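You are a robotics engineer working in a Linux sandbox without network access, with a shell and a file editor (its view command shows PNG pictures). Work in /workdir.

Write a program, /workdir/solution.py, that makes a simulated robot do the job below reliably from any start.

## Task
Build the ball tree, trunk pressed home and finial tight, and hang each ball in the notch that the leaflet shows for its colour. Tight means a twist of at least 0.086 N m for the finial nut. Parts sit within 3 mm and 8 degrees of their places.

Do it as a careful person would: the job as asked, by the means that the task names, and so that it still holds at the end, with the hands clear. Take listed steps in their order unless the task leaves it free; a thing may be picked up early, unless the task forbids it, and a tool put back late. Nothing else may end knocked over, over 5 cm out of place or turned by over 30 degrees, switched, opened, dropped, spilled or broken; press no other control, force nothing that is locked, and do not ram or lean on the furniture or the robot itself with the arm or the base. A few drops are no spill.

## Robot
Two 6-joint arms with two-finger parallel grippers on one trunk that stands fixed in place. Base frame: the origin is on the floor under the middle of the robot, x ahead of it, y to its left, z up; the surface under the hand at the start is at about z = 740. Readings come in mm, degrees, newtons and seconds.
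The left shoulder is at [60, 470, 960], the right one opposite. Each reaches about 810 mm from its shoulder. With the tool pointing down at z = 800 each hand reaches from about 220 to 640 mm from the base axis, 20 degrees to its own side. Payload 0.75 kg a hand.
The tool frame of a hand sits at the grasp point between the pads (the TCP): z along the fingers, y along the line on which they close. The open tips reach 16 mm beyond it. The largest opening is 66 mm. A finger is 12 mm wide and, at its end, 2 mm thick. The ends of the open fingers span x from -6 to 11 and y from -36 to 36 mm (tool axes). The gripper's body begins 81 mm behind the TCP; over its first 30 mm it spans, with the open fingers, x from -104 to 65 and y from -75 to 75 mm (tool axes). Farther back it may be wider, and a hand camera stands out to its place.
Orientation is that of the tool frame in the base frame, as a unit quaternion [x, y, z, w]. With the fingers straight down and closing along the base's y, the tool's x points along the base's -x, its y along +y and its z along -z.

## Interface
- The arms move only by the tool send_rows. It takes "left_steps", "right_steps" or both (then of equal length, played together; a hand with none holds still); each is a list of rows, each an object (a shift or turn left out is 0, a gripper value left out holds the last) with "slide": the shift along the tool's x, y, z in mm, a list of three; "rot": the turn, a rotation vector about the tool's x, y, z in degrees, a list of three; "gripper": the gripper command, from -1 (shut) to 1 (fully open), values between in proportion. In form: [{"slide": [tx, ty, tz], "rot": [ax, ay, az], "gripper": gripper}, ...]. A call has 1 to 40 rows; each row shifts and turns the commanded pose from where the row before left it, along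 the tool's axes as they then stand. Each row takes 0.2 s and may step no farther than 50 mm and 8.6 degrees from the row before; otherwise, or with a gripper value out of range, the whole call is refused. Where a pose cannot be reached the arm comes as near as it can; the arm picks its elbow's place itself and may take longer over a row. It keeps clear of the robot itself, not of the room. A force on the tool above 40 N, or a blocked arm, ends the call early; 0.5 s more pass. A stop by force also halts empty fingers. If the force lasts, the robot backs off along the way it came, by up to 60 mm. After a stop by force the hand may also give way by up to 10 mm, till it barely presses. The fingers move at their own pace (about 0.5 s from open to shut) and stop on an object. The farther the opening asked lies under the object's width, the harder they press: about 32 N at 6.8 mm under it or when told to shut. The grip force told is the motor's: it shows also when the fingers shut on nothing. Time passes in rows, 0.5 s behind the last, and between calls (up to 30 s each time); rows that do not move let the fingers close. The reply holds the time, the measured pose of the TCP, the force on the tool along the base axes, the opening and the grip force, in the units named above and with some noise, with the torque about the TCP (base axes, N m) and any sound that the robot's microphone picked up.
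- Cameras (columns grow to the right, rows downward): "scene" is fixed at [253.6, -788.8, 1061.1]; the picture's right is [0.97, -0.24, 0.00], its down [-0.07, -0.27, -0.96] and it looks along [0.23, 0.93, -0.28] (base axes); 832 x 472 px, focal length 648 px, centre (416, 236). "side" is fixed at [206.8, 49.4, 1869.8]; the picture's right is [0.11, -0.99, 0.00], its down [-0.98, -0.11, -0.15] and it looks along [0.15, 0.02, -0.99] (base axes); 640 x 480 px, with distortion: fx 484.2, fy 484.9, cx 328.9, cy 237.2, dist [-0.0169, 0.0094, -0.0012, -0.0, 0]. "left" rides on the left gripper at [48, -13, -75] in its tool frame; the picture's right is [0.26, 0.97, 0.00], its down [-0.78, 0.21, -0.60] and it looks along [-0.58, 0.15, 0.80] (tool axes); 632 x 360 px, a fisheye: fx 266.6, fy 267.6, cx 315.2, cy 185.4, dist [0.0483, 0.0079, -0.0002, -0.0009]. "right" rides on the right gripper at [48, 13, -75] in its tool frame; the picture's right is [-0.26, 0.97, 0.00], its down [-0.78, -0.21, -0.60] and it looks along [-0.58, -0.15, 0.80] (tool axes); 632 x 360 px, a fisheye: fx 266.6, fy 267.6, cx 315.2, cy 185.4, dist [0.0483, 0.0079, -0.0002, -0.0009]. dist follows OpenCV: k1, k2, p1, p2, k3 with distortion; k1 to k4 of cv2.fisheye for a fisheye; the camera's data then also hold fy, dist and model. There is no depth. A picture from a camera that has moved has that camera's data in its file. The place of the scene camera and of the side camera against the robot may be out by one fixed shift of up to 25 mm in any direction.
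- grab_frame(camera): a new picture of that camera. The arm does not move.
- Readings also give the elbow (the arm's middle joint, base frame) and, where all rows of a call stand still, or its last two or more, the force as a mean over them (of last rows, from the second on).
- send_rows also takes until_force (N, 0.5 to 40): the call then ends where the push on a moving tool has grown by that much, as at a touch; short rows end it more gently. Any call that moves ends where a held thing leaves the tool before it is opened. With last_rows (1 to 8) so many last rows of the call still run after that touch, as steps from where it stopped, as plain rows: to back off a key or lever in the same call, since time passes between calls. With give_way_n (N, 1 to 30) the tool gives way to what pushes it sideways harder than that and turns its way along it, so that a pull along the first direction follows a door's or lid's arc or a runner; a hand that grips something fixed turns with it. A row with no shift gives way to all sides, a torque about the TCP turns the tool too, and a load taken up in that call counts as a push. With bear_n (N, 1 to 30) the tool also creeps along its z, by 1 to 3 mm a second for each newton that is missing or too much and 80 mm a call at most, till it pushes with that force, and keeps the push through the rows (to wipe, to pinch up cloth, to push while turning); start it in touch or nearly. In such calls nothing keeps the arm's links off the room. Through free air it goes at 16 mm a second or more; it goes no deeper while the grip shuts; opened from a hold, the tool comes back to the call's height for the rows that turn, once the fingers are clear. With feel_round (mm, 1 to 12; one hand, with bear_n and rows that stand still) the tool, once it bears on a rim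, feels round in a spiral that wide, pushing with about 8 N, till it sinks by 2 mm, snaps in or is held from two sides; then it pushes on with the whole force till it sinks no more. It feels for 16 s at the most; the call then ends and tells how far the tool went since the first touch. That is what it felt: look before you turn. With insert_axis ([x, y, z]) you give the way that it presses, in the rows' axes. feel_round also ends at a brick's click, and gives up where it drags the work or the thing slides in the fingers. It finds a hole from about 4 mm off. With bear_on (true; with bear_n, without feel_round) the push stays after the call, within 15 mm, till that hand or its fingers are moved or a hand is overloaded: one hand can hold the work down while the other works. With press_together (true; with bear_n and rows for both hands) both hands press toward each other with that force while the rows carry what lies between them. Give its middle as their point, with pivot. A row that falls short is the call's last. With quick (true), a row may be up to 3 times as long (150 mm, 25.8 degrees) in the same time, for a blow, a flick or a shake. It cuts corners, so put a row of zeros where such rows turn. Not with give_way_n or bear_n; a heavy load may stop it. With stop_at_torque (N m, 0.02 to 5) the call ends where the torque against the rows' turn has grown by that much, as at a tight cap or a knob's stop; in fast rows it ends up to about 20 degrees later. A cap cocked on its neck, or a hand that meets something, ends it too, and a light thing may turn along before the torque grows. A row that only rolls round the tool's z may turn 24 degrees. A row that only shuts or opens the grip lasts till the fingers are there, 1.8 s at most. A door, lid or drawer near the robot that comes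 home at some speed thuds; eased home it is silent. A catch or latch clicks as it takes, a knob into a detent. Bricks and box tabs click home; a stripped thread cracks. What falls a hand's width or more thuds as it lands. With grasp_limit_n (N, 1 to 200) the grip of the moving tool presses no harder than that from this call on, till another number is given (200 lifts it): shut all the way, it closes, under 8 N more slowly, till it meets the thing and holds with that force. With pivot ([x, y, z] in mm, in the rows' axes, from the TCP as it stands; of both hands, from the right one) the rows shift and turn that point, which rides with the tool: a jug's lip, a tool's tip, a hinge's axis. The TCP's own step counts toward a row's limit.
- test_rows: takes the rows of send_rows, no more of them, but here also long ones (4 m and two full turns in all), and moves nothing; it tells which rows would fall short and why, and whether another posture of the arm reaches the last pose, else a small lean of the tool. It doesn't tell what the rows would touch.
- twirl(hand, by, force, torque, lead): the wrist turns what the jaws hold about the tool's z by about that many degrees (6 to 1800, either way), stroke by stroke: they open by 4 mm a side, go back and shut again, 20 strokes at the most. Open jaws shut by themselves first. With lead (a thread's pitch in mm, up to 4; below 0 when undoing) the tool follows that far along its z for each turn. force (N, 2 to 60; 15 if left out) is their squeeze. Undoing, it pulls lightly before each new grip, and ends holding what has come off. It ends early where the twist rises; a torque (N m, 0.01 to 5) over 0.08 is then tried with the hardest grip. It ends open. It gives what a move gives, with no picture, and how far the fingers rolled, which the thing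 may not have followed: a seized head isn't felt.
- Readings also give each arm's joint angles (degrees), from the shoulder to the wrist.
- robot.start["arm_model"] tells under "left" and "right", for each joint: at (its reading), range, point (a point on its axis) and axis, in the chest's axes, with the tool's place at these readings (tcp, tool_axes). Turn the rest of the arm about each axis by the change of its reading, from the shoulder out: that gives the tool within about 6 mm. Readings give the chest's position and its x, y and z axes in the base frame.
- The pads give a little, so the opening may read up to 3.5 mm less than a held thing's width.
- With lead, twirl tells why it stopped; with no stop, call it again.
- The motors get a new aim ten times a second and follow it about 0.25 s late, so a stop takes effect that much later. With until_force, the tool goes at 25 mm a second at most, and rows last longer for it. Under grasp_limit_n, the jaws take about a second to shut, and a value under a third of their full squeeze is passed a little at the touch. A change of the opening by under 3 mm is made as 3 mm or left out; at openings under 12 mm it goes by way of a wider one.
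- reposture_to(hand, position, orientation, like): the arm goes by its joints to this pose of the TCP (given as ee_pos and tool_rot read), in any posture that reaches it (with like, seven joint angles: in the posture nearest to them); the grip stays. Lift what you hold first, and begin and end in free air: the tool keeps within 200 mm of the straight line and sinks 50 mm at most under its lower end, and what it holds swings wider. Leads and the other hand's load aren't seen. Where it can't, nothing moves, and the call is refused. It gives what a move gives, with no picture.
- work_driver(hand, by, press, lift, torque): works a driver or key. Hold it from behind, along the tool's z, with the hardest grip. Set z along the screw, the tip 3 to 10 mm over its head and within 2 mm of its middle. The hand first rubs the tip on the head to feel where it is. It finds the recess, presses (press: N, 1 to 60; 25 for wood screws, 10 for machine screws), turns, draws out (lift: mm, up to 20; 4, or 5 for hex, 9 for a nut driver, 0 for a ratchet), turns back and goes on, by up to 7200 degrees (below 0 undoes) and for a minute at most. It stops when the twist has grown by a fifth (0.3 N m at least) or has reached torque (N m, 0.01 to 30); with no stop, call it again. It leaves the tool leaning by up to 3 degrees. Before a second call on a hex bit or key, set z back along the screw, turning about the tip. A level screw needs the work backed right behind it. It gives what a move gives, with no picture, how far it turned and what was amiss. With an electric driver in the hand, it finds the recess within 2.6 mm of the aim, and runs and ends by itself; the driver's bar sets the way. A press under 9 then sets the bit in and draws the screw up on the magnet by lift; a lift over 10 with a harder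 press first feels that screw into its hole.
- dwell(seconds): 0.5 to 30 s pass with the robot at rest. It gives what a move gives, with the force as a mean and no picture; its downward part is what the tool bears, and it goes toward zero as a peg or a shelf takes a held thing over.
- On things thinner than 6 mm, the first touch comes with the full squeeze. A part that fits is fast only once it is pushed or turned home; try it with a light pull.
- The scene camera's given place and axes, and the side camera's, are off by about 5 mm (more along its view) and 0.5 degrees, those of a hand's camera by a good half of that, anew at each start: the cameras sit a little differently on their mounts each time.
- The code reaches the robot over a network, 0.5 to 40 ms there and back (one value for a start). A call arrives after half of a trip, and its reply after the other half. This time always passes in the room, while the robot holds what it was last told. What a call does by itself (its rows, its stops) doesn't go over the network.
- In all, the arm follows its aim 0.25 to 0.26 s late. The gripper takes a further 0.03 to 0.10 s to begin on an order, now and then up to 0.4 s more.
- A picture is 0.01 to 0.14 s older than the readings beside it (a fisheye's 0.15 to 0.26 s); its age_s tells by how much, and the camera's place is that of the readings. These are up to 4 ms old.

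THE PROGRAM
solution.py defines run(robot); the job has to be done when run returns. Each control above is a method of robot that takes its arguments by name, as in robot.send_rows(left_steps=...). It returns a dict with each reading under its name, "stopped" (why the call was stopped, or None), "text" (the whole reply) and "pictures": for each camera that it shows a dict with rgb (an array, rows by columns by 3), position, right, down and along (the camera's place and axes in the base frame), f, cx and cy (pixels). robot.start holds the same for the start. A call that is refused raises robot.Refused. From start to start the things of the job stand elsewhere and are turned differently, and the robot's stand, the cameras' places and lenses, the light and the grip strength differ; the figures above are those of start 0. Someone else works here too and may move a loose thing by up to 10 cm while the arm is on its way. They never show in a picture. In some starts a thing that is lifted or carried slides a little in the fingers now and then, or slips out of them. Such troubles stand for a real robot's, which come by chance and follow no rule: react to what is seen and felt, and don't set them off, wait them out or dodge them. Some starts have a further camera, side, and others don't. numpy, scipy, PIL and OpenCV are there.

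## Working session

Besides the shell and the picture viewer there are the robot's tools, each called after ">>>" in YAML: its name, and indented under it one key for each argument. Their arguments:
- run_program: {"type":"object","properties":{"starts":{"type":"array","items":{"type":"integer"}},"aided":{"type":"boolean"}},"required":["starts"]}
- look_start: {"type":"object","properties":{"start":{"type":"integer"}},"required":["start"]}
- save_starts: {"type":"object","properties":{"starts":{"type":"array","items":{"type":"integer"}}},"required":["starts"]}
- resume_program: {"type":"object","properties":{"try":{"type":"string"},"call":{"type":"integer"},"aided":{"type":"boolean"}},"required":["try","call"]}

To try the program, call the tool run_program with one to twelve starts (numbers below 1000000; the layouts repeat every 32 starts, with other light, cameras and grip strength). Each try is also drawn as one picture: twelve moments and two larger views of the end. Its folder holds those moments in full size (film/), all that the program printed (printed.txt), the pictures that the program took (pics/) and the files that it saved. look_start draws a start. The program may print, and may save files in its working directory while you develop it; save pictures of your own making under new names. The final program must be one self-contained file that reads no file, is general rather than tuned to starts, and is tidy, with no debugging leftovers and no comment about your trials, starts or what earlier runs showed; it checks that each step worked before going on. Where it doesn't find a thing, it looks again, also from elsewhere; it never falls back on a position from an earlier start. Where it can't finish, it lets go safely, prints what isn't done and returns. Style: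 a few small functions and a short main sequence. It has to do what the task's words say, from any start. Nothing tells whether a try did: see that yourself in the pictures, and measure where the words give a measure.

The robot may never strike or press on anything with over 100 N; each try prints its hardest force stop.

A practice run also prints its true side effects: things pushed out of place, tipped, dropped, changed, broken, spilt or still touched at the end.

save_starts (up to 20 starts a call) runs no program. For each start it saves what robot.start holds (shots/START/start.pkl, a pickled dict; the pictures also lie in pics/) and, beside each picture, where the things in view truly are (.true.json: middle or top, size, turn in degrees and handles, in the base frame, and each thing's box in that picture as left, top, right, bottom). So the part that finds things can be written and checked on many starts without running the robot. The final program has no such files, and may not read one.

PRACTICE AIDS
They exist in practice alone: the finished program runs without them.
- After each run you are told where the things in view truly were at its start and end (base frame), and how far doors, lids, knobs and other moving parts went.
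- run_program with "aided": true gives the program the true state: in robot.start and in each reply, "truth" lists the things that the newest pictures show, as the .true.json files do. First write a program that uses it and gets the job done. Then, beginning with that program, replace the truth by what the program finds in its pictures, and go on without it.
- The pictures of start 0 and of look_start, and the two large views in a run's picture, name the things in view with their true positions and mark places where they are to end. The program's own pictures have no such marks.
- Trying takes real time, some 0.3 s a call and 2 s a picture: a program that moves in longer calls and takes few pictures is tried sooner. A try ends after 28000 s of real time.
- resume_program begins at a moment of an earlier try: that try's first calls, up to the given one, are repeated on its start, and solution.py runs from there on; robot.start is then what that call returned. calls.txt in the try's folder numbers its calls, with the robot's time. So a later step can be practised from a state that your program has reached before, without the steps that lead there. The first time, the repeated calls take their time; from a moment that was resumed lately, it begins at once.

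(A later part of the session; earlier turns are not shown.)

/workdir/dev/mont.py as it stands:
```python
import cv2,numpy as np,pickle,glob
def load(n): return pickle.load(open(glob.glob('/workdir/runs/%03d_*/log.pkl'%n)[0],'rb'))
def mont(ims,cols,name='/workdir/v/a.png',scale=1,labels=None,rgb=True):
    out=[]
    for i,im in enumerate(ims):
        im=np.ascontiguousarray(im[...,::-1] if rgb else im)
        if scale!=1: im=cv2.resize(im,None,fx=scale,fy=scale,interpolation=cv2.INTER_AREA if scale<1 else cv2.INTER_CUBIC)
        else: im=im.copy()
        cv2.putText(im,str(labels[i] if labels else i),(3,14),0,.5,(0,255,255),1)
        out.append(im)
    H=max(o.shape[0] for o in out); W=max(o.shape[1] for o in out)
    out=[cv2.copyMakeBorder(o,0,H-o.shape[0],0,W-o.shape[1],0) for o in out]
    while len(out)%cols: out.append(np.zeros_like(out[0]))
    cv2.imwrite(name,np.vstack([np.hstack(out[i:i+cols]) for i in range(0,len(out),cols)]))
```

```bash
cd /workdir; cat src/90_job.py src/55_scene.py dev/tail.py dev/mk.sh
```

```text
# ---------------------------------------------------------------- the job

def take_in_place(scene, thing, grips):
    """Closes the left hand on a thing that stays where it is."""
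    hand = scene.hands[0]
    costs = grip_costs(hand, thing.pose, grips, scene.room(aim=thing))
    if not np.isfinite(costs).any():
        raise Trouble("the hand cannot get at the %s" % thing.kind.name)
    take(scene, thing, hand, grips, grips.poses[costs.argmin()])
    return hand


def press_home(scene):
    """Presses the trunk into its socket. It is home if the base comes up with it."""
    base = scene.base
    hand = take_in_place(scene, base, PRESS_GRIPS)
    start = hand.pose
    hold(hand, base)
    hand.send(shift(np.outer(np.arange(1, 41), -1.2 * Z)) @ hand.command, free=False, until_force=32)
    hand.line(shift(Z * 10) @ start, step=3)
    hand.trim(at(start) + Z * 10)
    view = hand.look()
    fit = max((Fit([view], base_outline, shift(Z * lift) @ base.rest, [2, 2, 3, 1, 1, 1], WIDE[2:]) for lift in (0, 7, 13)),
              key=lambda fit: fit.score)
    if at(fit.pose)[2] < at(base.rest)[2] + 5:
        hand.sink(at(start), 0 * Z, 2.5)
        hand.release(PRESS_GRIPS.opening)
        base.level()
        raise Trouble("the trunk is still loose")
    return True


def move_tree(scene, grips):
    """Moves the tree if there is a much better place for it."""
    base = scene.base

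    def step():
        if not base.holder:
            examine(scene, base)
        places = stations(scene, grips)
        if not base.holder:
            now = station_costs(scene, base.middle[None], heading(axis(base.pose, 0))[None])
            if now < places.costs.min() + 25:
                return True
        plan = plan_move(scene, base, places)
        if not plan:
            raise Trouble("there is no place for the tree")
        move_once(scene, base, plan)
        return not base.holder

    persist(scene, step)


def screw_stroke(hand, nut, twists):
    """Turns the gripped nut on as far as the wrist goes, and notes the twists. Tells whether it is tight."""
    while hand.q[5] < JOINT_HIGH[5] - 25:
        hand.send([shift(-Z * 16 / 360) @ hand.command @ about(Z, 16)], free=False)
        twists.append(-hand.twist)
        rise = np.array(twists[-3:]) - np.median(twists[:12])
        if len(twists) > 12 and (rise.min() > .12 or rise[-2:].min() > .19):
            return True
    return False


def tighten(scene, nut):
    """Screws the finial down stroke by stroke, with a slight push, until it holds well over the twist asked for."""
    hand, twists = take_in_place(scene, nut, NUT_TOP_GRIPS), []
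    for _ in range(14):
        hand.grip(NUT_TOP_GRIPS.opening)
        hand.send([hand.command @ about(Z, (-150 - hand.q[5]) * k / 2) for k in (1, 2)], free=False)
        hand.trim(placed(nut.pose, Z * 8))
        hand.grip(0)
        if abs(hand.width - NUT_TOP_GRIPS.width + 1) > 4.5:
            raise Trouble("the fingers missed the finial")
        hand.send([shift(-Z * 3) @ hand.command], free=False)
        tight = screw_stroke(hand, nut, twists)
        nut.local = put_at(nut.local, Z * max(NUT_LOOSE - len(twists) * 16 / 360, NUT_TIGHT))
        if tight:
            hand.grip(NUT_TOP_GRIPS.opening)
            back_off(hand)
            return True
    raise Trouble("the finial does not get tight")


def build_tree(scene):
    """Builds the tree as the leaflet shows. Returns its lower and its upper arm."""
    base, quarters = scene.base, np.arange(0, 360, 90)
    persist(scene, lambda: examine(scene, base) or True)
    bring(scene, scene.trunk, socket(base))
    persist(scene, lambda: press_home(scene))
    move_tree(scene, PRESS_GRIPS)
    lower = scene.loose(ARM)[0]
    bring(scene, lower, on_trunk(base, LOWER_ARM, HUB_HIGH / 2, about(Z, quarters[::2]), HUB_GRIPS))
    bring(scene, scene.loose(BEAD)[0], on_trunk(base, LOWER_BEAD, BEAD_HIGH / 2, about(Z, quarters), BEAD_GRIPS))
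    upper = scene.loose(ARM)[0]
    bring(scene, upper, on_trunk(base, UPPER_ARM, HUB_HIGH / 2, about(Z, quarters[1::2]), HUB_GRIPS))
    move_tree(scene, SHANK_TOP_GRIPS)
    bring(scene, scene.loose(BEAD)[0], on_trunk(base, UPPER_BEAD, BEAD_HIGH / 2, about(Z, quarters), BEAD_GRIPS))
    nut = scene.loose(NUT)[0]
    bring(scene, nut, on_stud(base))
    persist(scene, lambda: tighten(scene, nut))
    move_tree(scene, TREE_GRIPS)
    return lower, upper


def hang_balls(scene, lower, upper):
    """Hangs the balls as the leaflet shows, the inner ones first."""
    for colour, arm, radius in (("red", lower, INNER), ("blue", upper, INNER),
                                ("cream", lower, OUTER), ("yellow", upper, OUTER)):
        free = [notches(arm, radius, [side]) for side in (0, 180)]
        while free:
            ball = scene.loose(BALLS[colour])[0]
            bring(scene, ball, *free)
            free.remove(ball.seat[0])


def run(robot):
    hands = [Hand(robot, side) for side in SHOULDER]
    try:
        scene = Scene(hands)
        hang_balls(scene, *build_tree(scene))
        for hand in hands:
            hand.park(scene.room())
        print("The tree is built and all balls hang.")
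    except Trouble as trouble:
        print("Not done: %s." % trouble)


# ---------------------------------------------------------------- what is known of the table

# Views from above all things: x and y of the point looked at; turn from the bearing, lean and roll of the tool.
SURVEY = {"left": [(300, 620, -20, -10, 0), (560, 620, -10, 10, 0), (640, 400, 0, 20, 0), (430, 430, 60, 0, 30),
                   (280, 330, 0, -15, 0), (460, 250, -70, 25, 0), (460, 200, 0, 20, -70), (640, 150, 0, 25, 0),
                   (460, 150, -60, 0, -30), (440, 100, 50, 25, 0), (440, 100, 0, 20, 70), (300, 80, 0, -5, 0),
                   (420, -60, 0, 15, 0)],
          "right": [(280, -300, 0, -15, 0), (560, -300, 0, 10, 0), (420, -200, 60, 0, 30), (400, -150, 70, 25, 0),
                    (400, -100, 0, 20, 70), (600, -80, 0, 25, 0), (400, -80, -60, 0, -30), (400, -50, -50, 25, 0),
                    (400, -50, 0, 20, -70), (280, -60, 0, -5, 0), (440, 100, 0, 20, 0)]}
UNSEEN = [brick([200, -700, 955], [800, 900, 955], 15), brick([200, 750, 955], [800, 750, 1400], 15)]
PARTS = [ARM, ARM, BEAD, BEAD] + 2 * BALL_KINDS + [NUT]


def survey_views(hand, room, look):
    """Takes views of all the table that a hand can see, and parks it."""
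    views = []
    for x, y, swing, lean, roll in SURVEY[hand.side]:
        target = np.array([x, y, TABLE])
        poses = hand.facing(target, downward(hand.bearing(target) + swing, lean, roll), np.arange(300, 500, 15.0))
        poses = poses[(hand.slack(poses) > 6) & (hand.gaps(poses, OPEN, room) > 20)]
        if len(poses):
            hand.travel(poses[0], room)
            views.append(look(hand))
    hand.park(room)
    return views


class Scene:
    """The hands and the things. The first views from above also calibrate the hands."""

    def __init__(self, hands):
        self.hands, self.things, self.stale = hands, [], False
        self.top = (GRID[..., 0] < 740) & (abs(GRID[..., 1] - 180) < 560)
        views = self.first_views()
        self.base, self.board = self.add(BASE, views), self.add(BOARD, views)
        calibrate([sighting for view in views for thing in self.things for sighting in self.glimpse(view, thing)])
        for view in views:
            view.place()
        self.block = self.add(BLOCK, views)
        self.trunk = Thing(TRUNK, self.block.pose)
        self.trunk.give_to(self.block)
        self.things.append(self.trunk)
        self.top, self.walls = table_top(views, self.things)
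        for kind in PARTS:
            self.add(kind, views)
        fits = [(view, thing, Fit([view], thing.kind.shape, thing.pose, [3, 3, 1, .5, .5, 2], (6, 4, 2, 2)))
                for view in views for thing in self.things if thing is not self.trunk and shows(view, thing) > .7]
        self.miss = calibrate([sighting for sighting in fits if sighting[2].score > .72])

    def first_views(self):
        views, room = [], Room(UNSEEN)
        for hand in self.hands:
            hand.line(shift(Z * 25) @ hand.pose)
            hand.park(room)
        for hand in self.hands:
            own = survey_views(hand, room, Hand.look)
            learn_table_tones(hand, own)
            views += own
        return views

    def add(self, kind, views):
        place, yaw, likeness = search(kind, views, self.top, self.things)
        if likeness < .25:
            raise Trouble("no %s is to be seen" % kind.name)
        self.things.append(Thing(kind, locate(kind, best_views(views, place), place, yaw).pose))
        return self.things[-1]

    @staticmethod
    def glimpse(view, thing):
        """A sighting of a thing in a view whose place is only roughly known, or none."""
        if shows(view, thing) < .6:
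            return []
        place, yaw, _ = search(thing.kind, [view], around(thing.middle, 70))
        fit = locate(thing.kind, [view], place, yaw)
        fit = Fit([view], thing.kind.shape, fit.pose, [9, 9, 9, 3, 3, 3])
        period = 90 if thing.kind is BASE else 180
        laps = np.round(heading(axis(inverse(thing.pose) @ fit.pose, 0)) / period)
        fit = Fit([view], thing.kind.shape, fit.pose @ about(Z, -laps * period), [3, 3, 3, 1, 1, 1], (3, 2))
        return [(view, thing, fit)] if fit.score > .7 and fit.seen > .6 else []

    @property
    def bare(self):
        """Whether the tree has no arms yet."""
        return len(self.base.parts) < 2

    def loose(self, *kinds):
        """The things of these kinds that are on the table, from the one nearest to the tree."""
        return sorted((thing for thing in self.things if thing.kind in kinds and not thing.holder),
                      key=lambda thing: norm(thing.middle - self.base.middle))

    def room(self, without=(), floor=TABLE, aim=None):
        """The obstacles. Those that are large, on the tree or aimed at are known exactly."""
        things = [thing for thing in self.things if thing not in without and not thing.root.holder]
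        exact = [thing for thing in things
                 if thing is aim or thing.kind in SUPPORTS or thing.holder and thing.kind not in BALL_KINDS]
        return Room([self.walls] + [thing.points for thing in things if thing not in exact],
                    [thing.points for thing in exact], floor)

    def make_way_for(self, hand):
        for other in self.hands:
            if other is not hand and not other.parked:
                other.park(self.room())

    def go(self, hand, pose, opening=None, aim=None):
        self.make_way_for(hand)
        hand.travel(pose, self.room(aim=aim), opening)


# ================================================================ practice harness
import os, pickle, time, traceback
np.set_printoptions(suppress=True, precision=1, linewidth=200)
class Logged:
    def __init__(s, robot):
        s._r = robot; s.start = robot.start; s.Refused = robot.Refused; s._f = open('log.pk', 'wb'); s.n = 0; s._w('start', {}, robot.start)
        s.truth = robot.start.get('truth'); s.out = open('out.txt', 'w'); s.t = 0; s.scene = None; s.cpu = time.process_time()
    def _w(s, name, k, r):
        r = dict(r); r['pictures'] = {c: dict(p, rgb=cv2.imencode('.png', p['rgb'])[1]) for c, p in r['pictures'].items()}
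        pickle.dump((name, k, r), s._f); s._f.flush()
    def note(s, **k): pickle.dump(('note', k, {}), s._f); s._f.flush()
    def say(s, *a): _print('[%d %ds]' % (s.n, s.t), *a, file=s.out, flush=True)
    def __getattr__(s, name):
        def call(**k):
            if name == 'grab_frame' and s.scene: s.note(state=_state(s.scene))
            r = getattr(s._r, name)(**k); s.n += 1; s._w(name, k, r); s.truth = r.get('truth') or s.truth; s.t = r.get('time', s.t)
            if r.get('stopped'): s.say('STOP', r['stopped'], r['left_contact_force'], r['right_contact_force'])
            for key in r:
                if 'sound' in key or 'heard' in key: s.say('SOUND', r[key])
            return r
        return call
_print = print
_LIMIT = 4
_RESUME = _EXPERIMENT = None
def print(*a):
    _R.say('>>', *a); _print(*a); _R.troubles = _R.__dict__.get('troubles', 0) + 1
    if _R.troubles >= _LIMIT and a[0].startswith('Trouble'): raise _Enough()
class _Enough(Exception): pass
def _state(sc):
    ix = lambda h: None if h is None else h.side if isinstance(h, Hand) else sc.things.index(h)
    seat = lambda t: t.seat and (ix(t.seat[0].holder), t.seat[0].sites[t.seat[1]], t.seat[0].entry, t.seat[0].lead)
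    return dict(things=[(t.kind.name, ix(t.holder), t.local.copy(), t.rest.copy()) for t in sc.things], seats=[seat(t) for t in sc.things], stale=sc.stale,
                order=[[ix(p) for p in t.parts] for t in sc.things],
                hands=[dict(errors=h.errors.copy(), tones=h.table_tones, command=h.command, sag=h.sag.copy(), parked=h.parked, grips=[k for k, v in globals().items() if v is h.grips and v is not None and k.isupper()]) for h in sc.hands])
def _show(p): return '%s x%.0f z(%.0f>%.0f)' % (at(p), heading(axis(p, 0)), heading(axis(p, 2)), angle(axis(p, 2), Z))
def _true(t):
    word = {'arm': 'notched', 'trunk': 'tree trunk'}.get(t.kind.name, t.kind.name)
    c = placed(t.pose, Z * {'base': -14, 'trunk': 90, 'finial': 3.5, 'board': -10, 'block': -13}.get(t.kind.name, -27 if t.kind in BALL_KINDS else 0))
    L = [u for u in _R.truth or [] if word in u['name']]
    if not L: return ''
    u = min(L, key=lambda u: norm(u['centre'] - c)); return 'true%+.0f%+.0f%+.0f y%d t%d' % (*(u['centre'] - c), u['yaw'], u['tilt'])
def _name(v): return next(k for k, w in globals().items() if w is v and k.isupper())
_fits = []
_fit_init = Fit.__init__
def _fi(self, *a, **k): _fit_init(self, *a, **k); _fits.append(self); del _fits[:-200]
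Fit.__init__ = _fi
def _wrap(name, after=None, before=None):
    f = globals()[name]
    def g(*a, **k):
        pre = before(*a, **k) if before else None
        r = f(*a, **k)
        if after: after(r, pre, *a, **k)
        return r
    globals()[name] = g
def _delta(a, b): return '%s %.1fdeg' % (at(b) - at(a), norm(turn_vector(inverse(a) @ b)))
def _pre_load(view, hand): _fits.clear(); return hand.load.local
_wrap('refit_load', lambda r, pre, view, hand: _R.say('   load', '%.2f max%.2f/%d' % (_fits[0].score, max(f.score for f in _fits), len(_fits)), _delta(pre, hand.load.local), 'w%.1f' % hand.width, _true(hand.load)), _pre_load)
def _pre_sight(views, t): _fits.clear(); return t.pose
_wrap('sight', lambda r, pre, views, t: _R.say('   sight', t.kind.name, ' '.join('%.2f/%.1f' % (f.score, f.seen) for f in _fits), _delta(pre, t.pose), '' if r else 'FAILED'), _pre_sight)
_wrap('fit_on_entry', lambda r, pre, views, t: _R.say('   entry %.2f' % r.score, placed(inverse(t.seat[0].site(t.seat[1])), at(r.pose))))
_wrap('locate', lambda r, pre, kind, views, *a: _R.scene and _R.say('   locate', kind.name, '%.2f' % r.score, _show(r.pose)))
_wrap('examine', lambda r, pre, sc, t: _R.say('  examined', t.kind.name, _true(t)))
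def _lean(p): return angle(axis(p, 2), -Z)
def _plan(sc, t, p):
    end = p.places.site(p.site) @ p.turn
    return '%s %s %s cost%.0f lean%.0f>%.0f to %s %s' % (t.kind.name, p.hand.side, _name(p.grips), p.cost, _lean(t.pose @ p.grip), _lean(end @ p.grip), p.places.holder.kind.name if p.places.holder else 'table', _show(end))
_wrap('pick', lambda r, pre, sc, t, p: _R.say('  picked', _true(t)), lambda sc, t, p: _R.say(' PICK', _plan(sc, t, p)))
_wrap('put', None, lambda sc, t, p: _R.say(' PUT', _plan(sc, t, p)))
_sink = Hand.sink
def _sk(self, goal, point, pace):
    n = _R.n; r = _sink(self, goal, point, pace); _R.say('   sink', placed(self.pose, point) - goal, 'n%d' % (_R.n - n), self.force); return r
Hand.sink = _sk
_wrap('sinks_in', lambda r, pre, p, t: r or _R.say('   CAUGHT', _true(t), _true(_R.scene.trunk)))
_wrap('look_again', None, lambda sc: _R.say('LOOK AGAIN'))
_wrap('screw_stroke', lambda r, pre, h, n, tw: _R.say('   twists', len(tw), ' '.join('%d' % (100 * x) for x in tw[pre:]), h.force, _true(n)), lambda h, n, tw: len(tw))
for _n in ('bring', 'press_home', 'move_tree', 'tighten', 'move_aside'):
    _wrap(_n, None, lambda sc, *a, _n=_n: _R.say(_n.upper(), a[0].kind.name if a and isinstance(a[0], Thing) else '', 'cpu%d' % (time.process_time() - _R.cpu)))
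_KINDS = {k.name: k for k in [BASE, BOARD, BLOCK, TRUNK] + PARTS}
def _restore(sc, st, goals=()):
    T = sc.things; H = {h.side: h for h in sc.hands}; sc.stale = st.get('stale', False)
    if not T: T += [Thing(_KINDS[k], loc) for k, _, loc, _ in st['things']]
    for x in T + sc.hands: x.parts = []
    for i, (t, (_, ho, loc, rest)) in enumerate(zip(T, st['things'])):
        t.holder = None if ho is None else H[ho] if isinstance(ho, str) else T[ho]; t.local, t.rest, t.seat = loc, rest, None
        if t.holder: t.holder.parts.append(t)
        s = st.get('seats', [None] * len(T))[i]
        if s:
            same = [g for g in goals if g.holder is T[s[0]] and np.allclose(g.sites[0], s[1])]
            t.seat = (same[0] if same else Places(T[s[0]], s[1], np.eye(4), s[2], [], lead=s[3])), 0
    for h, d in zip(sc.hands, st['hands']):
        h.errors, h.table_tones, h.grips = d['errors'], d['tones'], globals().get(d['grips'][0]) if d['grips'] else None
        h.command, h.sag, h.parked = d.get('command', h.reading), d.get('sag', np.zeros(6)).copy(), d.get('parked', h.side == 'right')
    sc.base, sc.board, sc.block, sc.trunk = [[t for t in T if t.kind is k][0] for k in (BASE, BOARD, BLOCK, TRUNK)]
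def _notes():
    out = []; n = 0
    with open('/workdir/runs/%03d_start%d/log.pk' % _RESUME[:2], 'rb') as f:
        while True:
            try: name, k, r = pickle.load(f)
            except Exception: return out
            if name == 'note': n = k.get('offset', n); out.append(dict(k, n=n))
            elif name != 'start': n += 1
_top = dict(k=0, depth=0, notes=[], until=-1)
def _toplevel(name):
    f = globals()[name]
    def g(sc, *a, **kw):
        if _top['depth']: return f(sc, *a, **kw)
        _top['k'] += 1; k = _top['k']; goals = [x for x in a if isinstance(x, Places)]
        if k < _top['until']:
            st = next(n for n in _top['notes'] if n.get('end') == k); _restore(sc, st['state'], goals); _R.note(end=k, state=st['state']); return st.get('result')
        if k == _top['until']: _restore(sc, _top['check'], goals)
        _top['depth'] += 1
        try: r = f(sc, *a, **kw)
        finally: _top['depth'] -= 1
        _R.note(end=k, state=_state(sc), result=r if isinstance(r, bool) else None); return r
    globals()[name] = g
_persist = persist
def persist(sc, step, *a, **k):
    def logged(): _R.note(check=_top['k'], state=_state(sc)); return step()
    return _persist(sc, logged, *a, **k)
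for _n in ('bring', 'move_tree', 'persist'): _toplevel(_n)
_scene_init = Scene.__init__
def _si(self, hands):
    if _RESUME:
        N = _top['notes'] = _notes(); first = next(n for n in N if 'top' in n); self.hands, self.things, self.top, self.walls, self.miss = hands, [], first['top'], first['walls'], 0
        _restore(self, first['state']); _R.n = _RESUME[2]; _R.note(offset=_R.n)
        last = [n for n in N if 'state' in n and n['n'] <= _R.n and ('check' in n or _EXPERIMENT)][-1]
        if _EXPERIMENT: _R.scene = self; _R.note(top=self.top, walls=self.walls); _restore(self, last['state']); _EXPERIMENT(self); raise _Enough()
        assert last['n'] == _R.n, last['n']
        _top['until'], _top['check'] = last['check'], last['state']
    else: _scene_init(self, hands)
    _R.scene = self; _R.note(top=self.top, walls=self.walls, state=_state(self))
    _R.say('SCENE miss %.2f' % self.miss, *[h.errors for h in hands])
Scene.__init__ = _si
_run = run
def run(robot):
    global _R
    _R = Logged(robot)
    try: _run(_R)
    except _Enough: pass
    except Exception: _R.say('CRASH', traceback.format_exc()[-900:]); raise
    finally: _R.say('END cpu%d' % (time.process_time() - _R.cpu))
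#!/bin/bash
# mk.sh [final | RUN START CALL [experiment file]]
cd /workdir; cat src/*.py > solution.py; [ "$1" = final ] || cat dev/tail.py >> solution.py
[ -n "$3" ] && echo "_RESUME = ($1, $2, $3)" >> solution.py
[ -n "$4" ] && cat $4 >> solution.py
python3 -c "import solution" && wc -l solution.py
```

```bash
cd /workdir; cat src/60_plan.py src/32_fit.py src/50_search.py
```

```text
# ---------------------------------------------------------------- planning a move

APPROACH, LIFT = 45, 32
LOWER_ARM, LOWER_BEAD, UPPER_ARM, UPPER_BEAD, NUT_LOOSE, NUT_TIGHT = 103, 126, 149, 172, 207, 201.5
ALL_ROUND = np.arange(0, 360, 7.5)


class Grips:
    """Tool poses, in a thing's frame, that pinch it at a point along one of some lines, so deep in the fingers."""

    def __init__(self, point, lines, depth, width, opening, force=200, cost=0, swings=ALL_ROUND, off_centre=2):
        across = frame(np.array(lines, float), -Z + 1e-3 * X) @ about(X, 90) @ about(Y, 90)
        self.poses = product(shift(point), across, about(Y, swings), shift([-off_centre, 0, -depth]))
        self.point, self.width, self.opening, self.force, self.cost = point, width, opening, force, cost


def ring_lines(rolls):
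    return np.concatenate([axis(about(X, rolls), 1) * side for side in (-1, 1)])


SHANK_GRIPS = Grips(Z * 130, spokes(4), 6, 10, 36)
PRESS_GRIPS = Grips(Z * 135, spokes(4), 6, 10, 36, swings=range(-16, 17, 8))
SHALLOW_SHANK_GRIPS = Grips(Z * 110, spokes(4), 12, 10, 36, cost=30)
SHANK_TOP_GRIPS = Grips(Z * 175, spokes(4), 6, 10, 36, swings=range(-32, 33, 8))
TREE_GRIPS = Grips(Z * UPPER_BEAD, spokes(24), 6, 40, 58, swings=range(-24, 25, 8))
HUB_GRIPS = Grips(Z * 2, [Y, -Y], 11.5, 26, 44)
SLANTED_HUB_GRIPS = Grips(Z * 3, axis(about(X, [-16, -8, 8, 16, 164, 172, 188, 196]), 1), 14, 26, 38, cost=30)
BEAD_GRIPS = Grips(0 * Z, spokes(24), 6, 40, 58)
NUT_GRIPS = Grips(0 * Z, spokes(24), 8, 26, 44)
NUT_END_GRIPS = Grips(Z * 3.5, [Z, -Z], 13, 35, 48, cost=20)
NUT_TOP_GRIPS = Grips(0 * Z, spokes(24), 8, 26, 44, swings=0, off_centre=0)
RING_GRIPS = Grips(0 * Z, ring_lines([-30, -15, 0, 15, 30]), 6, 29.5, 46, 16)
SPHERE_GRIPS = Grips(-Z * RING_UP, axis(product(about(Z, range(0, 360, 15)), about(Y, range(-60, 61, 20))), 0), 7, 42, 58,
                     20, cost=10)
HANDLES = {TRUNK: [SHANK_GRIPS, SHALLOW_SHANK_GRIPS], ARM: [HUB_GRIPS, SLANTED_HUB_GRIPS], BEAD: [BEAD_GRIPS], NUT: [NUT_GRIPS, NUT_END_GRIPS],
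           **{kind: [RING_GRIPS, SPHERE_GRIPS] for kind in BALL_KINDS}}


class Places:
    """Poses at which a thing may be let go: any of the sites, in the holder's frame, with any of the turns.

    The entry lists offsets from the site, in its frame, through which the lead point of the thing comes in.
    From the second offset on it sinks, and it may meet something only within the leeway of an offset.
    """

    def __init__(self, holder, sites, turns, entry, handles, costs=0, lead=0 * Z, leeway=8):
        self.holder, self.sites, self.turns, self.entry = holder, product(sites), product(turns), np.array(entry, float)
        self.handles, self.lead, self.leeway = handles, lead, leeway
        self.costs = np.broadcast_to(costs, (len(self.sites), len(self.turns)))

    def site(self, index):
        return (self.holder.pose if self.holder else np.eye(4)) @ self.sites[index]

    def way_in(self, index, tool):
        """The poses along the entry for a tool pose that is given in the site's frame."""
        return self.site(index)[..., None, :, :] @ shift(self.entry) @ tool[..., None, :, :]


Plan = collections.namedtuple("Plan", "cost hand grips grip places site turn")


def lean_cost(poses):
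    lean = angle(axis(poses, 2), -Z)
    return np.where(lean < 62, .4 * lean + np.maximum(lean - 38, 0), np.inf)


def effort(hand, poses):
    """How awkward the poses are for a hand; infinite where it cannot reach."""
    slack = hand.slack(poses)
    return np.where(slack > .5, lean_cost(poses) + 1.5 * np.maximum(18 - slack, 0), np.inf)


def free_along(hand, paths, opening, room):
    """The least gap along each path of poses; negative where a path is blocked."""
    gaps = np.full(len(paths), 6.0)
    for k in range(paths.shape[1]):
        alive = gaps > 0
        gaps[alive] = np.minimum(gaps[alive], hand.clearance(paths[alive, k], opening, room, 3, 6) - 1)
    return gaps


def way_out(thing):
    """The shifts that take a thing out of where it is."""
    if not thing.seat:
        return np.array([Z * LIFT])
    places, index = thing.seat
    return placed(places.site(index), places.entry[-2::-1]) - at(thing.pose)


def grip_costs(hand, pose, grips, room, exits=np.zeros((0, 3))):
    """The cost of each grip on a thing at this pose; infinite where the hand cannot come in and leave."""
    tools = pose @ grips.poses
    costs = effort(hand, tools) + grips.cost
    alive = np.isfinite(costs)
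    backs = tools[alive, None] @ shift(np.outer([0, 15, 30, APPROACH], -Z))
    gaps = free_along(hand, backs, grips.opening, room)
    paths = np.concatenate([backs, shift(exits) @ tools[alive, None]], 1)
    costs[alive] = np.where(gaps > 0, effort(hand, paths).max(1) + grips.cost + 6 - gaps, np.inf)
    return costs


def best_put(scene, thing, hand, grips, holds, hold_costs, places):
    """The cheapest plan that takes a thing to one of the places with one of the given holds, or None."""
    tools = places.turns @ holds[:, None]
    hopes = (hold_costs[:, None] + places.costs.min(0) + lean_cost(tools)).ravel()
    g, m = np.unravel_index(np.argsort(hopes)[:min(np.isfinite(hopes).sum(), 200_000 // len(places.sites))], tools.shape[:2])
    n, k = np.nonzero(np.isfinite(places.costs[:, m]))
    g, m = g[k], m[k]
    ends = places.site(n) @ tools[g, m]
    costs = hold_costs[g] + places.costs[n, m] + effort(hand, ends) + .03 * abs(hand.joints(ends) - hand.q).sum(-1)
    host = [part for part in places.holder.family if part.kind not in BALL_KINDS] if places.holder else []
    room, load_room = scene.room(thing.family), scene.room(thing.family + host, floor=0)
    order = np.argsort(costs)[:np.isfinite(costs).sum()]
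    for i in np.array_split(order, len(order) // 150 + 1):
        paths = places.way_in(n[i], tools[g[i], m[i]])
        backs = paths[:, -1:] @ shift(np.outer([0, 20, APPROACH], -Z))
        costs[i] += effort(hand, np.concatenate([paths, backs], 1)).max(1) - effort(hand, ends[i])
        gaps = free_along(hand, backs, grips.opening, room)
        alive = (gaps > 0) & np.isfinite(costs[i])
        i, paths, gaps = i[alive], paths[alive], gaps[alive]
        steps = np.concatenate([paths[:, 1:], paths[:, 1:] / 2 + paths[:, :-1] / 2, paths[:, :1]], 1)
        gaps = np.minimum(gaps, free_along(hand, steps, grips.width, room))
        loads = placed(paths @ inverse(holds[g[i]])[:, None], thing.bulk)
        gaps = np.minimum(gaps, load_room.distance(loads, 12).min((1, 2), initial=6) - 1)
        if (gaps > 0).any():
            totals = np.where(gaps > 0, costs[i] + 6 - gaps, np.inf)
            j = totals.argmin()
            return Plan(totals[j], hand, grips, holds[g[i[j]]], places, n[i[j]], places.turns[m[i[j]]])


def plan_move(scene, thing, places):
    """The cheapest plan that takes a thing to the places, with its present grip if it is held; or None."""
    plans = []
    for hand, grips in itertools.product(scene.hands, places.handles):
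        if thing.holder is hand and hand.grips is grips:
            plans.append(best_put(scene, thing, hand, grips, inverse(thing.local)[None], np.zeros(1), places))
        elif thing.holder not in scene.hands:
            room = scene.room(aim=thing)
            costs = grip_costs(hand, thing.pose, grips, room, way_out(thing))
            keep = np.isfinite(costs)
            plans.append(best_put(scene, thing, hand, grips, grips.poses[keep], costs[keep], places))
    return min(filter(None, plans), key=lambda plan: plan.cost, default=None)


# ---------------------------------------------------------------- the places

INNER, OUTER, BAR_TIP, NOTCH_DEPTH = 70, 122, 140, 1


def socket(holder):
    return Places(holder, np.eye(4), about(Z, range(0, 360, 90)), np.outer([55, TENON + 7, TENON - 8, 3], Z), HANDLES[TRUNK],
                  lead=-Z * TENON, leeway=3)


def on_trunk(base, height, half, turns, grips):
    """The place for a part that is threaded on the trunk. It is let go as low as the stud allows."""
    lows = np.array([STUD_TOP + 25, STUD_TOP + 7, SHANK_TOP - 10, max(STUD_TOP - 82, height - half + 1)])
    entry = np.outer(lows + half - height, Z)
    return Places(base, shift(Z * height), turns, entry, [grips], lead=-Z * half, leeway=3)


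def on_stud(base):
    return Places(base, shift(Z * NUT_LOOSE), about(Z, ALL_ROUND), np.outer([35, 13, -1], Z), [NUT_TOP_GRIPS],
                  lead=-Z * 14, leeway=3)


def notches(arm, radius, sides):
    """The places of a ball that hangs at this radius from the trunk. It may be threaded on a little askew."""
    yaws, pitches, rolls = np.array(list(itertools.product((-12, 0, 12), range(-21, 22, 7), range(-30, 31, 15)))).T
    turns = product(about(Z, yaws) @ about(Y, pitches) @ about(X, rolls), about(Z, [0, 180]))
    sites = product(about(Z, sides), shift([radius, 0, NOTCH_DEPTH - RING_BORE]))
    entry = [[BAR_TIP + 22 - radius, 0, 11.5], [0, 0, 11.5], [0, 0, 2.5]]
    return Places(arm, sites, turns, entry, [RING_GRIPS], np.repeat(abs(yaws) + .7 * abs(pitches) + .7 * abs(rolls), 2))


def free_spots(scene, thing, radius, step=30):
    """Points on the table with a free circle of this radius round them."""
    inland = cv2.distanceTransform(np.pad(scene.top.astype(np.uint8), 1), cv2.DIST_L2, 3)[1:-1, 1:-1] * CELL
    every = slice(None, None, int(step / CELL))
    spots = GRID[every, every][inland[every, every] > radius + 20]
    others = np.concatenate([other.points for other in scene.things if other not in thing.family])
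    return spots[cKDTree(others * FLAT).query(spots * FLAT)[0] > radius]


def remoteness(hand, points):
    reach = hand.range(points)
    return .1 * abs(reach - 400) + .4 * np.maximum(reach - 540, 0)


def tilts(angles):
    turns = [about(Z, np.arange(0, 360, 15)) if not tilt else
             product(about(Z, np.arange(0, 360, 15)), turn(spokes(8) * tilt)) for tilt in angles]
    return np.concatenate(turns)


def on_table(scene, thing, spots, level, turns, costs):
    turns = turns @ shift(-thing.kind.middle)
    costs = costs + np.where(norm((spots - at(thing.rest)) * FLAT) < 40, np.inf, 0)[:, None]
    return Places(None, shift(spots + Z * level), turns, np.outer([35, 8, -.5], Z), HANDLES[thing.kind], costs,
                  thing.kind.middle)


def in_holes(scene, ball, holder, holes, bore, angles):
    """The places of a ball that stands in one of the holes of the board or the block."""
    sites, turns = shift(holes + Z * np.sqrt(BALL ** 2 - bore ** 2)), tilts(angles)
    where = placed(holder.pose, holes)
    taken = np.min([norm((where - other.middle) * FLAT) for other in scene.things if other is not holder], 0) < 35
    costs = np.where(taken, np.inf, remoteness(scene.hands[0], where))[:, None] + angle(axis(turns, 2), Z)
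    return Places(holder, sites, turns @ shift(-ball.kind.middle), np.outer([40, 14, 1], Z), HANDLES[ball.kind], costs,
                  ball.kind.middle)


def upright_stopovers(scene, thing):
    """Places where the thing stands upright and the left hand can take it well."""
    if thing.kind is TRUNK:
        return [socket(scene.block)]
    ball, left = thing.kind in BALL_KINDS, scene.hands[0]
    spots = free_spots(scene, thing, 45 if thing.kind is not ARM else 25)
    spots = spots[(left.range(spots) < 640) & (norm((spots - scene.base.middle) * FLAT) > (230 if ball else 0))]
    turns = tilts([0, 8, 16] if thing.kind is NUT else [0])
    costs = remoteness(left, spots)[:, None] + angle(axis(turns, 2), Z) + 25 * ball
    found = [on_table(scene, thing, spots, TAIL if ball else thing.kind.level, turns, costs)]
    if ball:
        found += [in_holes(scene, thing, scene.board, BOARD_HOLES, 10.8, [0, 7, 14]),
                  in_holes(scene, thing, scene.block, np.zeros((1, 3)), 7.2, [0, 5])]
    return found


def lying_stopovers(scene, thing):
    """Places where the thing lies as it does now, but so that a hand can come from the end that is to be on top."""
    if angle(axis(thing.rest, 2), Z) < 45:
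        return []
    spots = free_spots(scene, thing, 62 if thing.kind is not TRUNK else 110, 45)
    turns = about(Z, np.arange(0, 360, 15)) @ put_at(thing.rest, 0 * Z)
    tools = shift(spots + Z * 20)[:, None] @ downward(heading(-axis(turns, 2)), 50)
    costs = np.full(tools.shape[:2], 200.0)
    for hand, extra in zip(scene.hands, (0, 15)):
        alive = hand.slack(tools) > 10
        clear = hand.clearance(tools[alive], OPEN, scene.room([thing], floor=0), limit=12) > 10
        costs[alive] = np.minimum(costs[alive], np.where(clear, extra + remoteness(hand, at(tools[alive])), 200))
    return [on_table(scene, thing, spots, placed(thing.rest, thing.kind.middle)[2] - TABLE, turns, costs)]


def station_costs(scene, spots, yaws):
    """How hard it is for the left hand to work round the tree at these spots, with its lower arm at these yaws."""
    left = scene.hands[0]
    space = np.minimum(spots[:, 0] - Room.PLATFORM[0] + 30, cKDTree(scene.walls * FLAT).query(spots * FLAT)[0])
    reach = left.range(spots)
    costs = (np.interp(reach, [0, 280, 360, 420, 490, 620, 900], [2000, 40, 0, 0, 35, 200 if scene.bare else 3000, 9000])
             + np.interp(space, [0, 195, 250], [2000, 55, 0]))[:, None]
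    best = left.bearing(spots) + np.interp(reach, [450, 550], [60, 45])
    costs = costs + 1.5 * abs((yaws - best[:, None] + 90) % 180 - 90)
    for thing in scene.things:
        if thing.kind in BALL_KINDS and not scene.bare:
            costs += .5 * np.maximum(235 - norm((thing.middle - spots) * FLAT), 0)[:, None]
        elif thing.kind in (ARM, BEAD, NUT) and not thing.holder:
            offsets = np.sort(abs(placed(about(Z, -yaws), thing.middle - spots)[..., :2])).swapaxes(0, 1)
            costs += 4 * np.maximum(105 - norm((offsets - [0, BAR_TIP]).clip(0)), 0)
    return costs


def stations(scene, grips):
    """The places for the tree. While it is bare, the table is crowded and it had best stay about where it is."""
    here, yaws = scene.base.middle * FLAT + Z * TABLE, np.arange(0, 360, 5)
    spots = np.r_[[here], free_spots(scene, scene.base, 84, 15)]
    costs = station_costs(scene, spots, yaws) + (.6 if scene.bare else .03) * norm(spots - here)[:, None]
    return Places(None, shift(spots + Z * BASE_HIGH), about(Z, yaws), np.outer([20, 9, -2], Z), [grips],
                  np.where(costs < costs.min() + 80, costs, np.inf))


def cheapest_plan(scene, thing, choices):
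    return min(filter(None, (plan_move(scene, thing, places) for places in choices)), key=lambda plan: plan.cost,
               default=None)


def next_move(scene, thing, goals):
    """A plan that takes a thing to one of the goals, or else to where it can be taken up better; or None."""
    return (cheapest_plan(scene, thing, goals) or cheapest_plan(scene, thing, upright_stopovers(scene, thing))
            or cheapest_plan(scene, thing, lying_stopovers(scene, thing)))


# ---------------------------------------------------------------- fitting outlines to pictures

def find_edges(view, rows, reach):
    """Seeks an edge across each outline point: normals, pixels found, their weights, and what is in sight."""
    points, kind = rows[:, :3], rows[:, 9:]
    uv = view.project(points)
    side = np.cross(rows[:, 3:6], points - view.eye)
    side = unit(side * np.sign((side * rows[:, 6:9]).sum(1))[:, None])
    tangent = unit(view.project(points + .2 * rows[:, 3:6]) - uv)
    normal = tangent[:, ::-1] * [1, -1]
    normal *= np.sign(((view.project(points + .2 * side) - uv) * normal).sum(1))[:, None]
    steps = np.arange(-reach - 1.5, reach + 1.6, .5)
    line = uv[:, None] + normal[:, None] * steps[:, None]
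    profile = sum(sample(view.channels, line + tangent[:, None] * k) for k in (-1, 0, 1)) / 3
    light, red, green = np.moveaxis(profile[:, :-4] - profile[:, 4:], 2, 0) / (profile[..., 0].mean(1)[:, None] + 15)
    size = np.sqrt(light ** 2 + red ** 2 + 2 * green ** 2)
    edge = np.select([kind == WOOD, kind == HOLE, kind == BRASS],
                     [np.maximum(red, 0) + .15 * size, light, .7 * red + green], size).clip(0)
    steps, hidden = steps[2:-2], sample(view.hidden, line[:, 2:-2], 2) > np.where(kind == BY_FINGER, 1.1, .1)
    peak = np.pad((edge[:, 1:-1] >= edge[:, :-2]) & (edge[:, 1:-1] > edge[:, 2:]), ((0, 0), (1, 1)))
    merit = (peak & ~hidden) * (np.minimum(edge, .35) + .1 * edge) * (1 - .5 * (steps / (reach + .5)) ** 2)
    i, k = merit.argmax(1).clip(1, len(steps) - 2), np.arange(len(uv))
    a, b, c = edge[k, i - 1], edge[k, i], edge[k, i + 1]
    offset = steps[i] + .5 * np.clip(.5 * (a - c) / (a - 2 * b + c - 1e-9), -.5, .5)
    seen = ~hidden[:, len(steps) // 2]
    return normal, uv + normal * offset[:, None], np.clip((b - .04) / .16, 0, 1) * (merit[k, i] > 0) * seen, seen


class Fit:
    """The pose near a guess at which an outline meets the edges in some views, and a score from 0 to 1.

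    The spread tells how far the guess may be out: mm along, then degrees about the axes of the pivot.
    """

    def __init__(self, views, shape, guess, spread, reaches=(8, 5, 3, 2, 2), pivot=None):
        prior, change = np.diag(1 / np.array(spread, float) ** 2), np.zeros(6)
        self.pose, self.pivot = guess, shift(at(guess)) if pivot is None else pivot
        for reach in reaches:
            slope, error, weight, seen = map(np.concatenate, zip(*[self.measure(v, shape, reach) for v in views]))
            step = np.zeros(6)
            for scale in (reach / 2, reach / 3, reach / 4, reach / 4):
                trust = weight / (1 + ((error - slope @ step) / scale) ** 2) ** 2 / max(.5, scale) ** 2
                step = np.linalg.solve(slope.T @ (slope * trust[:, None]) + prior,
                                       slope.T @ (trust * error) - prior @ change)
            change += step
            self.pose = self.pivot @ shift(change[:3]) @ turn(change[3:]) @ inverse(self.pivot) @ guess
        self.good = weight * (abs(error - slope @ step) < 1 + .3 * (len(views) > 1))
        self.seen = seen.mean()
        self.score = self.good.sum() / max(seen.sum(), .25 * len(seen))

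    def measure(self, view, shape, reach):
        own = shape(placed(inverse(self.pose), view.eye))
        rows = moved(own, self.pose)
        normal, found, weight, seen = find_edges(view, rows, reach)
        self.edges = own[:, :3], normal, found
        uv = view.project(rows[:, :3])
        slope = np.stack([((view.project(rows[:, :3] + .1 * axis(self.pivot, k)) - uv) * normal).sum(1) / .1
                          for k in range(3)], 1)
        slope = np.c_[slope, np.radians(np.cross(placed(inverse(self.pivot), rows[:, :3]), slope))]
        return slope, ((found - uv) * normal).sum(1), weight, seen


# ---------------------------------------------------------------- finding things

CELL = 2.5
GRID = np.stack(np.meshgrid(np.arange(180, 920, CELL), np.arange(-620, 920, CELL), [TABLE], indexing="ij"), -1)[:, :, 0]


def learn_table_tones(hand, views):
    points = brick([300, -150, TABLE], [620, 550, TABLE], 10)
    tones = np.concatenate([sample(view.tones, view.project(points)) for view in views])
    hand.table_tones = np.median(tones[tones[:, 2] > np.percentile(tones[:, 2], 90) - .6], 0)


def draw_hull(image, points):
    hull = cv2.convexHull(points.round().astype(np.int32))
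    return cv2.polylines(cv2.fillConvexPoly(image, hull, 1), [hull], True, 1, 3)


def coverage(views, colour, points, known=()):
    """How much of a colour the views show at these points. What the known things hide counts as not seen."""
    total, weight = 0, 1e-3
    for view in views:
        hidden, uv, sight = view.hidden.copy(), view.project(points), view.eye - points
        for thing in known:
            draw_hull(hidden, view.project(thing.points))
        seen = (sample(hidden, uv, 1) == 0) * (sight[..., 2] * 300 / norm(sight) ** 2) ** 4
        total, weight = total + seen * sample(view.colours[colour], uv), weight + seen
    return (total / weight).astype(np.float32)


def stencil(kind, yaw):
    """A filter that is positive on a thing's footprint and negative on a rim around it."""
    points = placed(kind.posed(0 * Z, about(Z, yaw) @ kind.postures[0]), kind.body)[:, :2]
    cells = ((points - 1.5 * unit(points)) / CELL).round().astype(int)
    half = abs(cells).max() + 8
    inside = np.zeros((2 * half + 1,) * 2, np.float32)
    inside[tuple((cells + half).T)] = 1
    inside = cv2.morphologyEx(inside, cv2.MORPH_CLOSE, np.ones((5, 5)))
    rim = cv2.dilate(inside, np.ones((11, 11))) - cv2.dilate(inside, np.ones((3, 3)))
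    return inside / inside.sum() - rim / rim.sum()


def around(place, radius):
    return norm((GRID - place) * FLAT) < radius


def search(kind, views, allowed, known=()):
    """The place and yaw at which the views show a footprint best, within the allowed cells, and how well."""
    rows, columns = np.nonzero(allowed)
    margin = int(norm(kind.body - kind.middle).max() / CELL) + 6
    window = tuple(slice(max(k.min() - margin, 0), k.max() + margin) for k in (rows, columns))
    points = GRID[window] + Z * kind.level
    known = [thing for thing in known if thing.kind.colour == kind.colour or thing.kind not in SUPPORTS]
    cover = coverage(views, kind.colour, points, known)
    scores = np.array([cv2.filter2D(cover, -1, stencil(kind, yaw), borderType=cv2.BORDER_CONSTANT) * allowed[window]
                       for yaw in kind.yaws])
    k, i, j = np.unravel_index(scores.argmax(), scores.shape)
    return points[i, j], kind.yaws[k], scores.max()


def shows(view, thing):
    """The share of a thing that is in a view, if that is from near enough."""
    sight = view.eye - thing.middle
    return (sample(view.hidden, view.project(thing.points), 1) == 0).mean() * (norm(sight) < 520) * (angle(sight, Z) < 55)


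def best_views(views, point, count=3):
    """The views that show a point from nearest and most freely."""
    def merit(view):
        sight = view.eye - point
        return (sample(view.hidden, view.project(point + 25 * spokes(12)), 1) == 0).mean() * sight[2] / norm(sight) ** 2
    return sorted(views, key=merit)[-count:]


def sphere_centre(views, place):
    """The place near by at which a sphere has most table or wood just outside its rim and least inside."""
    places = place + brick([-13] * 3, [13] * 3, 2)
    merit = -.002 * norm(places - place)
    for view in views:
        out = placed(frame(view.eye - place, [.3, .9, .1]), spokes(32))
        ground = cv2.GaussianBlur(view.colours["table"] + view.colours["wood"], (0, 0), 1.2)
        for side in (-1, 1):
            merit += side * sample(ground, view.project(places[:, None] + out * (BALL + 2 * side))).mean(1)
    return at(Fit(views, lambda eye: sphere(0 * Z, BALL, eye), shift(places[merit.argmax()]), [3] * 6, (5, 3, 2)).pose)


def brass_on_ring(views, poses):
    """From 0 to 1: how well the rings of balls at these poses cover the brass in the views."""
    rings, merit = placed(poses, RING_POINTS), 0
    for view in views:
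        uv, sight = view.project(rings), placed(poses, -Z * RING_UP)[..., None, :] - view.eye
        unseen = (angle(rings - view.eye, sight) < np.degrees(BALL / norm(sight))) | (sample(view.hidden, uv, 1) > 0)
        brass, table = (cv2.GaussianBlur(view.colours[name], (0, 0), .8) for name in ("brass", "table"))
        glint = sample(table, view.project(placed(poses, .7 * RING_POINTS))) - sample(table, uv)
        merit += np.where(unseen, .3, np.maximum(sample(brass, uv), .7 * glint)).mean(-1)
    return merit / len(views) - (rings[..., 2].min(-1) < TABLE - 5)


def locate_ball(views, starts):
    merit, fits = brass_on_ring(views, starts), []
    for _ in range(6):
        start = starts[merit.argmax()]
        merit[(norm(at(starts) - at(start)) < 9) & (abs(axis(starts, 0) @ axis(start, 0)) > .97)] = -1
        fits.append(Fit(views, ball_outline, start, [3, 3, 3, 6, 6, 6], (4, 3, 2, 2)))
        edges = Fit(views, ring_outline, fits[-1].pose, [.1] * 6, (2,)).good.sum() / 58 / len(views)
        fits[-1].score = (edges + brass_on_ring(views, fits[-1].pose)) / 2
    return max(fits, key=lambda fit: fit.score)


def locate(kind, views, place, yaw=0):
    """The best fit of a loose thing whose middle is near the place, in whichever posture."""
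    spread, reaches = [7, 7, 2, .5, .5, 20 if len(kind.postures) > 1 else 4], (12, 8, 6, 4, 2, 2)
    if kind.colour != "wood":
        place, spread, reaches = sphere_centre(views, place), [1.5, 1.5, 1.5, 1, 1, 20], (5, 4, 3, 2, 2)
    starts = kind.posed(place, about(Z, yaw) @ kind.postures)
    if kind in BALL_KINDS:
        return locate_ball(views, starts)
    return max((Fit(views, kind.shape, start, spread, reaches) for start in starts), key=lambda fit: fit.score)


def table_top(views, known):
    """The cells of the table that are not under a large stranger such as the leaflet, and points on the walls."""
    bare = (coverage(views, "table", GRID) > .4).astype(np.uint8)
    _, _, stats, _ = cv2.connectedComponentsWithStats(cv2.erode(bare, np.ones((5, 5))))
    left, near, wide, deep, _ = stats[1 + stats[1:, 4].argmax()]
    for thing in known:
        draw_hull(bare, (thing.points - GRID[0, 0])[:, 1::-1] / CELL)
    top = np.zeros_like(bare)
    top[near:near + deep, left:left + wide] = cv2.morphologyEx(bare, cv2.MORPH_CLOSE, np.ones((35, 35)))[
        near:near + deep, left:left + wide]
    border = cv2.morphologyEx(top, cv2.MORPH_GRADIENT, np.ones((4, 4)))
    border[:near + 4], border[:, :left + 4] = 0, 0
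    feet = GRID[::3, ::3][border[::3, ::3] > 0]
    return cv2.erode(top, np.ones((3, 25))) > 0, np.concatenate([feet + (Z + .4 * X) * height for height in range(0, 420, 10)])
```

```bash
cd /workdir; cat dev/tr.sh dev/tl.py dev/x1.py; grep -n "^def " dev/lib.py; ls runs | tail -12; sed -n 1,30p src/30_outlines.py
```

```text
#!/bin/bash
# tr.sh RUN START [context lines]
grep -B${3:-5} ">>\|CRASH" /workdir/runs/$(printf %03d $1)_start$2/out.txt | cut -c1-150
import sys; sys.path.insert(0,'/workdir/dev')
from lib import *
def timeline(n,a,b,*names,side='left'):
    i=0; rb=Stub(); L=rawlog(n); rb.start=L[0][2]; H=Hand(rb,side)
    for name,k,r in L[1:]:
        if name=='note':
            i=k.get('offset',i)
            if 'state' in k: H.errors=k['state']['hands'][side=='right']['errors']
            continue
        i+=1
        if a<=i<=b and name!='dwell':
            if name!='grab_frame': H.read(r)
            print(i,name[:4],len(k.get(side+'_steps',[])),at(H.pose),'w%.1f'%H.width,np.round(H.force).astype(int),brief(r.get('truth'),*names))
if __name__=='__main__': timeline((int(sys.argv[1]),int(sys.argv[2])),int(sys.argv[3]),int(sys.argv[4]),*sys.argv[5:])
def _EXPERIMENT(sc):
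    hand = sc.hands[0]; thing = hand.load; arm = thing.kind is ARM; half = 7 if arm else 16
    places = on_trunk(sc.base, LOWER_ARM if arm else LOWER_BEAD, half, about(Z, range(0, 360, 90)), hand.grips)
    turn_ = min(places.turns, key=lambda t: norm(turn_vector(inverse(places.site(0) @ t) @ thing.pose)))
    plan = Plan(0, hand, hand.grips, None, places, 0, turn_); E = places.entry
    def step(goal):
        point = placed(thing.local, places.lead); command = hand.command
        for _ in range(30):
            command = shift(.6 * (goal - placed(hand.true_pose(hand.follows(hand.q, command)), point))) @ command
        hand.send([command], free=hand.force[2] < 5)
    for mode, aside in [('loop', (0, 0)), ('loop', (0, 0)), ('loop', (1.5, 0)), ('loop', (0, 1.5)), ('loop', (-1.5, 0)), ('loop', (0, -1.5)),
                        ('feel', (0, 0)), ('feel', (1.5, 0)), ('feel', (0, -1.5)), ('feel', (-3.5, 0))]:
        aside = np.r_[aside, 0]; _R.say('TRIAL', mode, aside)
        carry_to(plan, thing, E[1] + 8 * Z, False); carry_to(plan, thing, E[1] + 5 * Z)
        sight([look(hand)], sc.base); carry_to(plan, thing, E[1] + aside + 3 * Z)
        off = lambda: miss(plan, thing, E[1] + aside) + Z * (STUD_TOP + 3); line = ''
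        for k in range(30):
            o = off()
            if o[2] < 176 or hand.force[2] > (20 if mode == 'loop' else 5.5): break
            lead = placed(thing.pose, places.lead)
            if hand.force[2] < 5: step(lead - o * FLAT - 2.5 * Z)
            else: hand.send([shift(-2.5 * Z) @ hand.command], free=False)
            line += ' %.1f,%.1f,%.1f:%.0f' % (*off(), hand.force[2])
        _R.say(line)
        if mode == 'feel' and off()[2] > 176:
            t = _R.t; hand.send([hand.command] * 2, free=False, bear_n=8, feel_round=4, insert_axis=(hand.reading[:3, :3].T @ -Z).tolist())
            _R.say('feel', _R.t - t, off(), hand.force, [l for l in hand.reply['text'].split('\n') if 'f' in l and ': [' not in l and 'grasp' not in l]); hand.command = hand.reading; hand.sag *= 0
        _R.say(_true(thing), _true(sc.trunk))
19:def rundir(n): return glob.glob('/workdir/runs/%03d_*'%n)[0] if isinstance(n,int) else '/workdir/runs/%03d_start%d'%n
20:def loadlog(n):
29:def views(n,cal=True):
42:def overlay(v,items,scale=2,crop=None):
50:def rect(v,o,a,b,ra,rb,s=8,grid=5):
57:def brief(T,*names):
59:def show(p): return '%s x%.1f z(%.0f>%.1f)'%(at(p),heading(axis(p,0)),heading(axis(p,2)),angle(axis(p,2),Z))
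61:def true_things(T):
92:def calviews(n):
96:def logged_survey(n):
103:def rawlog(n):
112:def frame_at(n,call):
133:def shots(n,calls,scale=1,cols=2,marks=True):
027_start27
027_start4
027_start9
028_start4
029_start4
030_start0
031_start0
031_start18
031_start21
031_start27
031_start4
031_start9


# ---------------------------------------------------------------- outlines of the parts
# An outline is an array with a row for each point: place, tangent, outward direction and kind of edge.

WOOD, HOLE, BRASS, ANY, BY_FINGER = range(5)
BASE_HIGH, BOARD_HIGH, BLOCK_HIGH, HUB_HIGH, BEAD_HIGH = 28, 20, 26, 14, 32
TENON, COLLAR, SHANK_TOP, STUD_TOP = 20, 96, 186, 199
BALL, RING, RING_BORE, RING_UP, TAIL = 21, 15, 13.3, 40, 29
BOARD_HOLES = np.array([[x, y, 0] for x in (-102, -34, 34, 102) for y in (-36, 36)])
NUT_PROFILE = [(12, 0), (13.5, 3), (13.5, 13), (12.3, 21), (7.5, 29), (.5, 35)]


def outline(points, tangent, outward, kind):
    shape = points.shape
    return np.c_[points, np.broadcast_to(tangent, shape), np.broadcast_to(outward, shape), np.full(shape[0], kind)]


def moved(rows, pose):
    return np.c_[placed(pose, rows[:, :3]), rows[:, 3:6] @ pose[:3, :3].T, rows[:, 6:9] @ pose[:3, :3].T, rows[:, 9]]


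def segment(a, b, outward, kind, step):
    n = max(2, int(norm(b - a) / step))
    return outline(a + np.outer(np.arange(1, n + 1) / (n + 1), b - a), unit(b - a), outward, kind)


def circle(centre, radius, kind, n):
    out = spokes(n)
    return outline(centre + out * radius, np.cross(Z, out), -out if kind == HOLE else out, kind)
```

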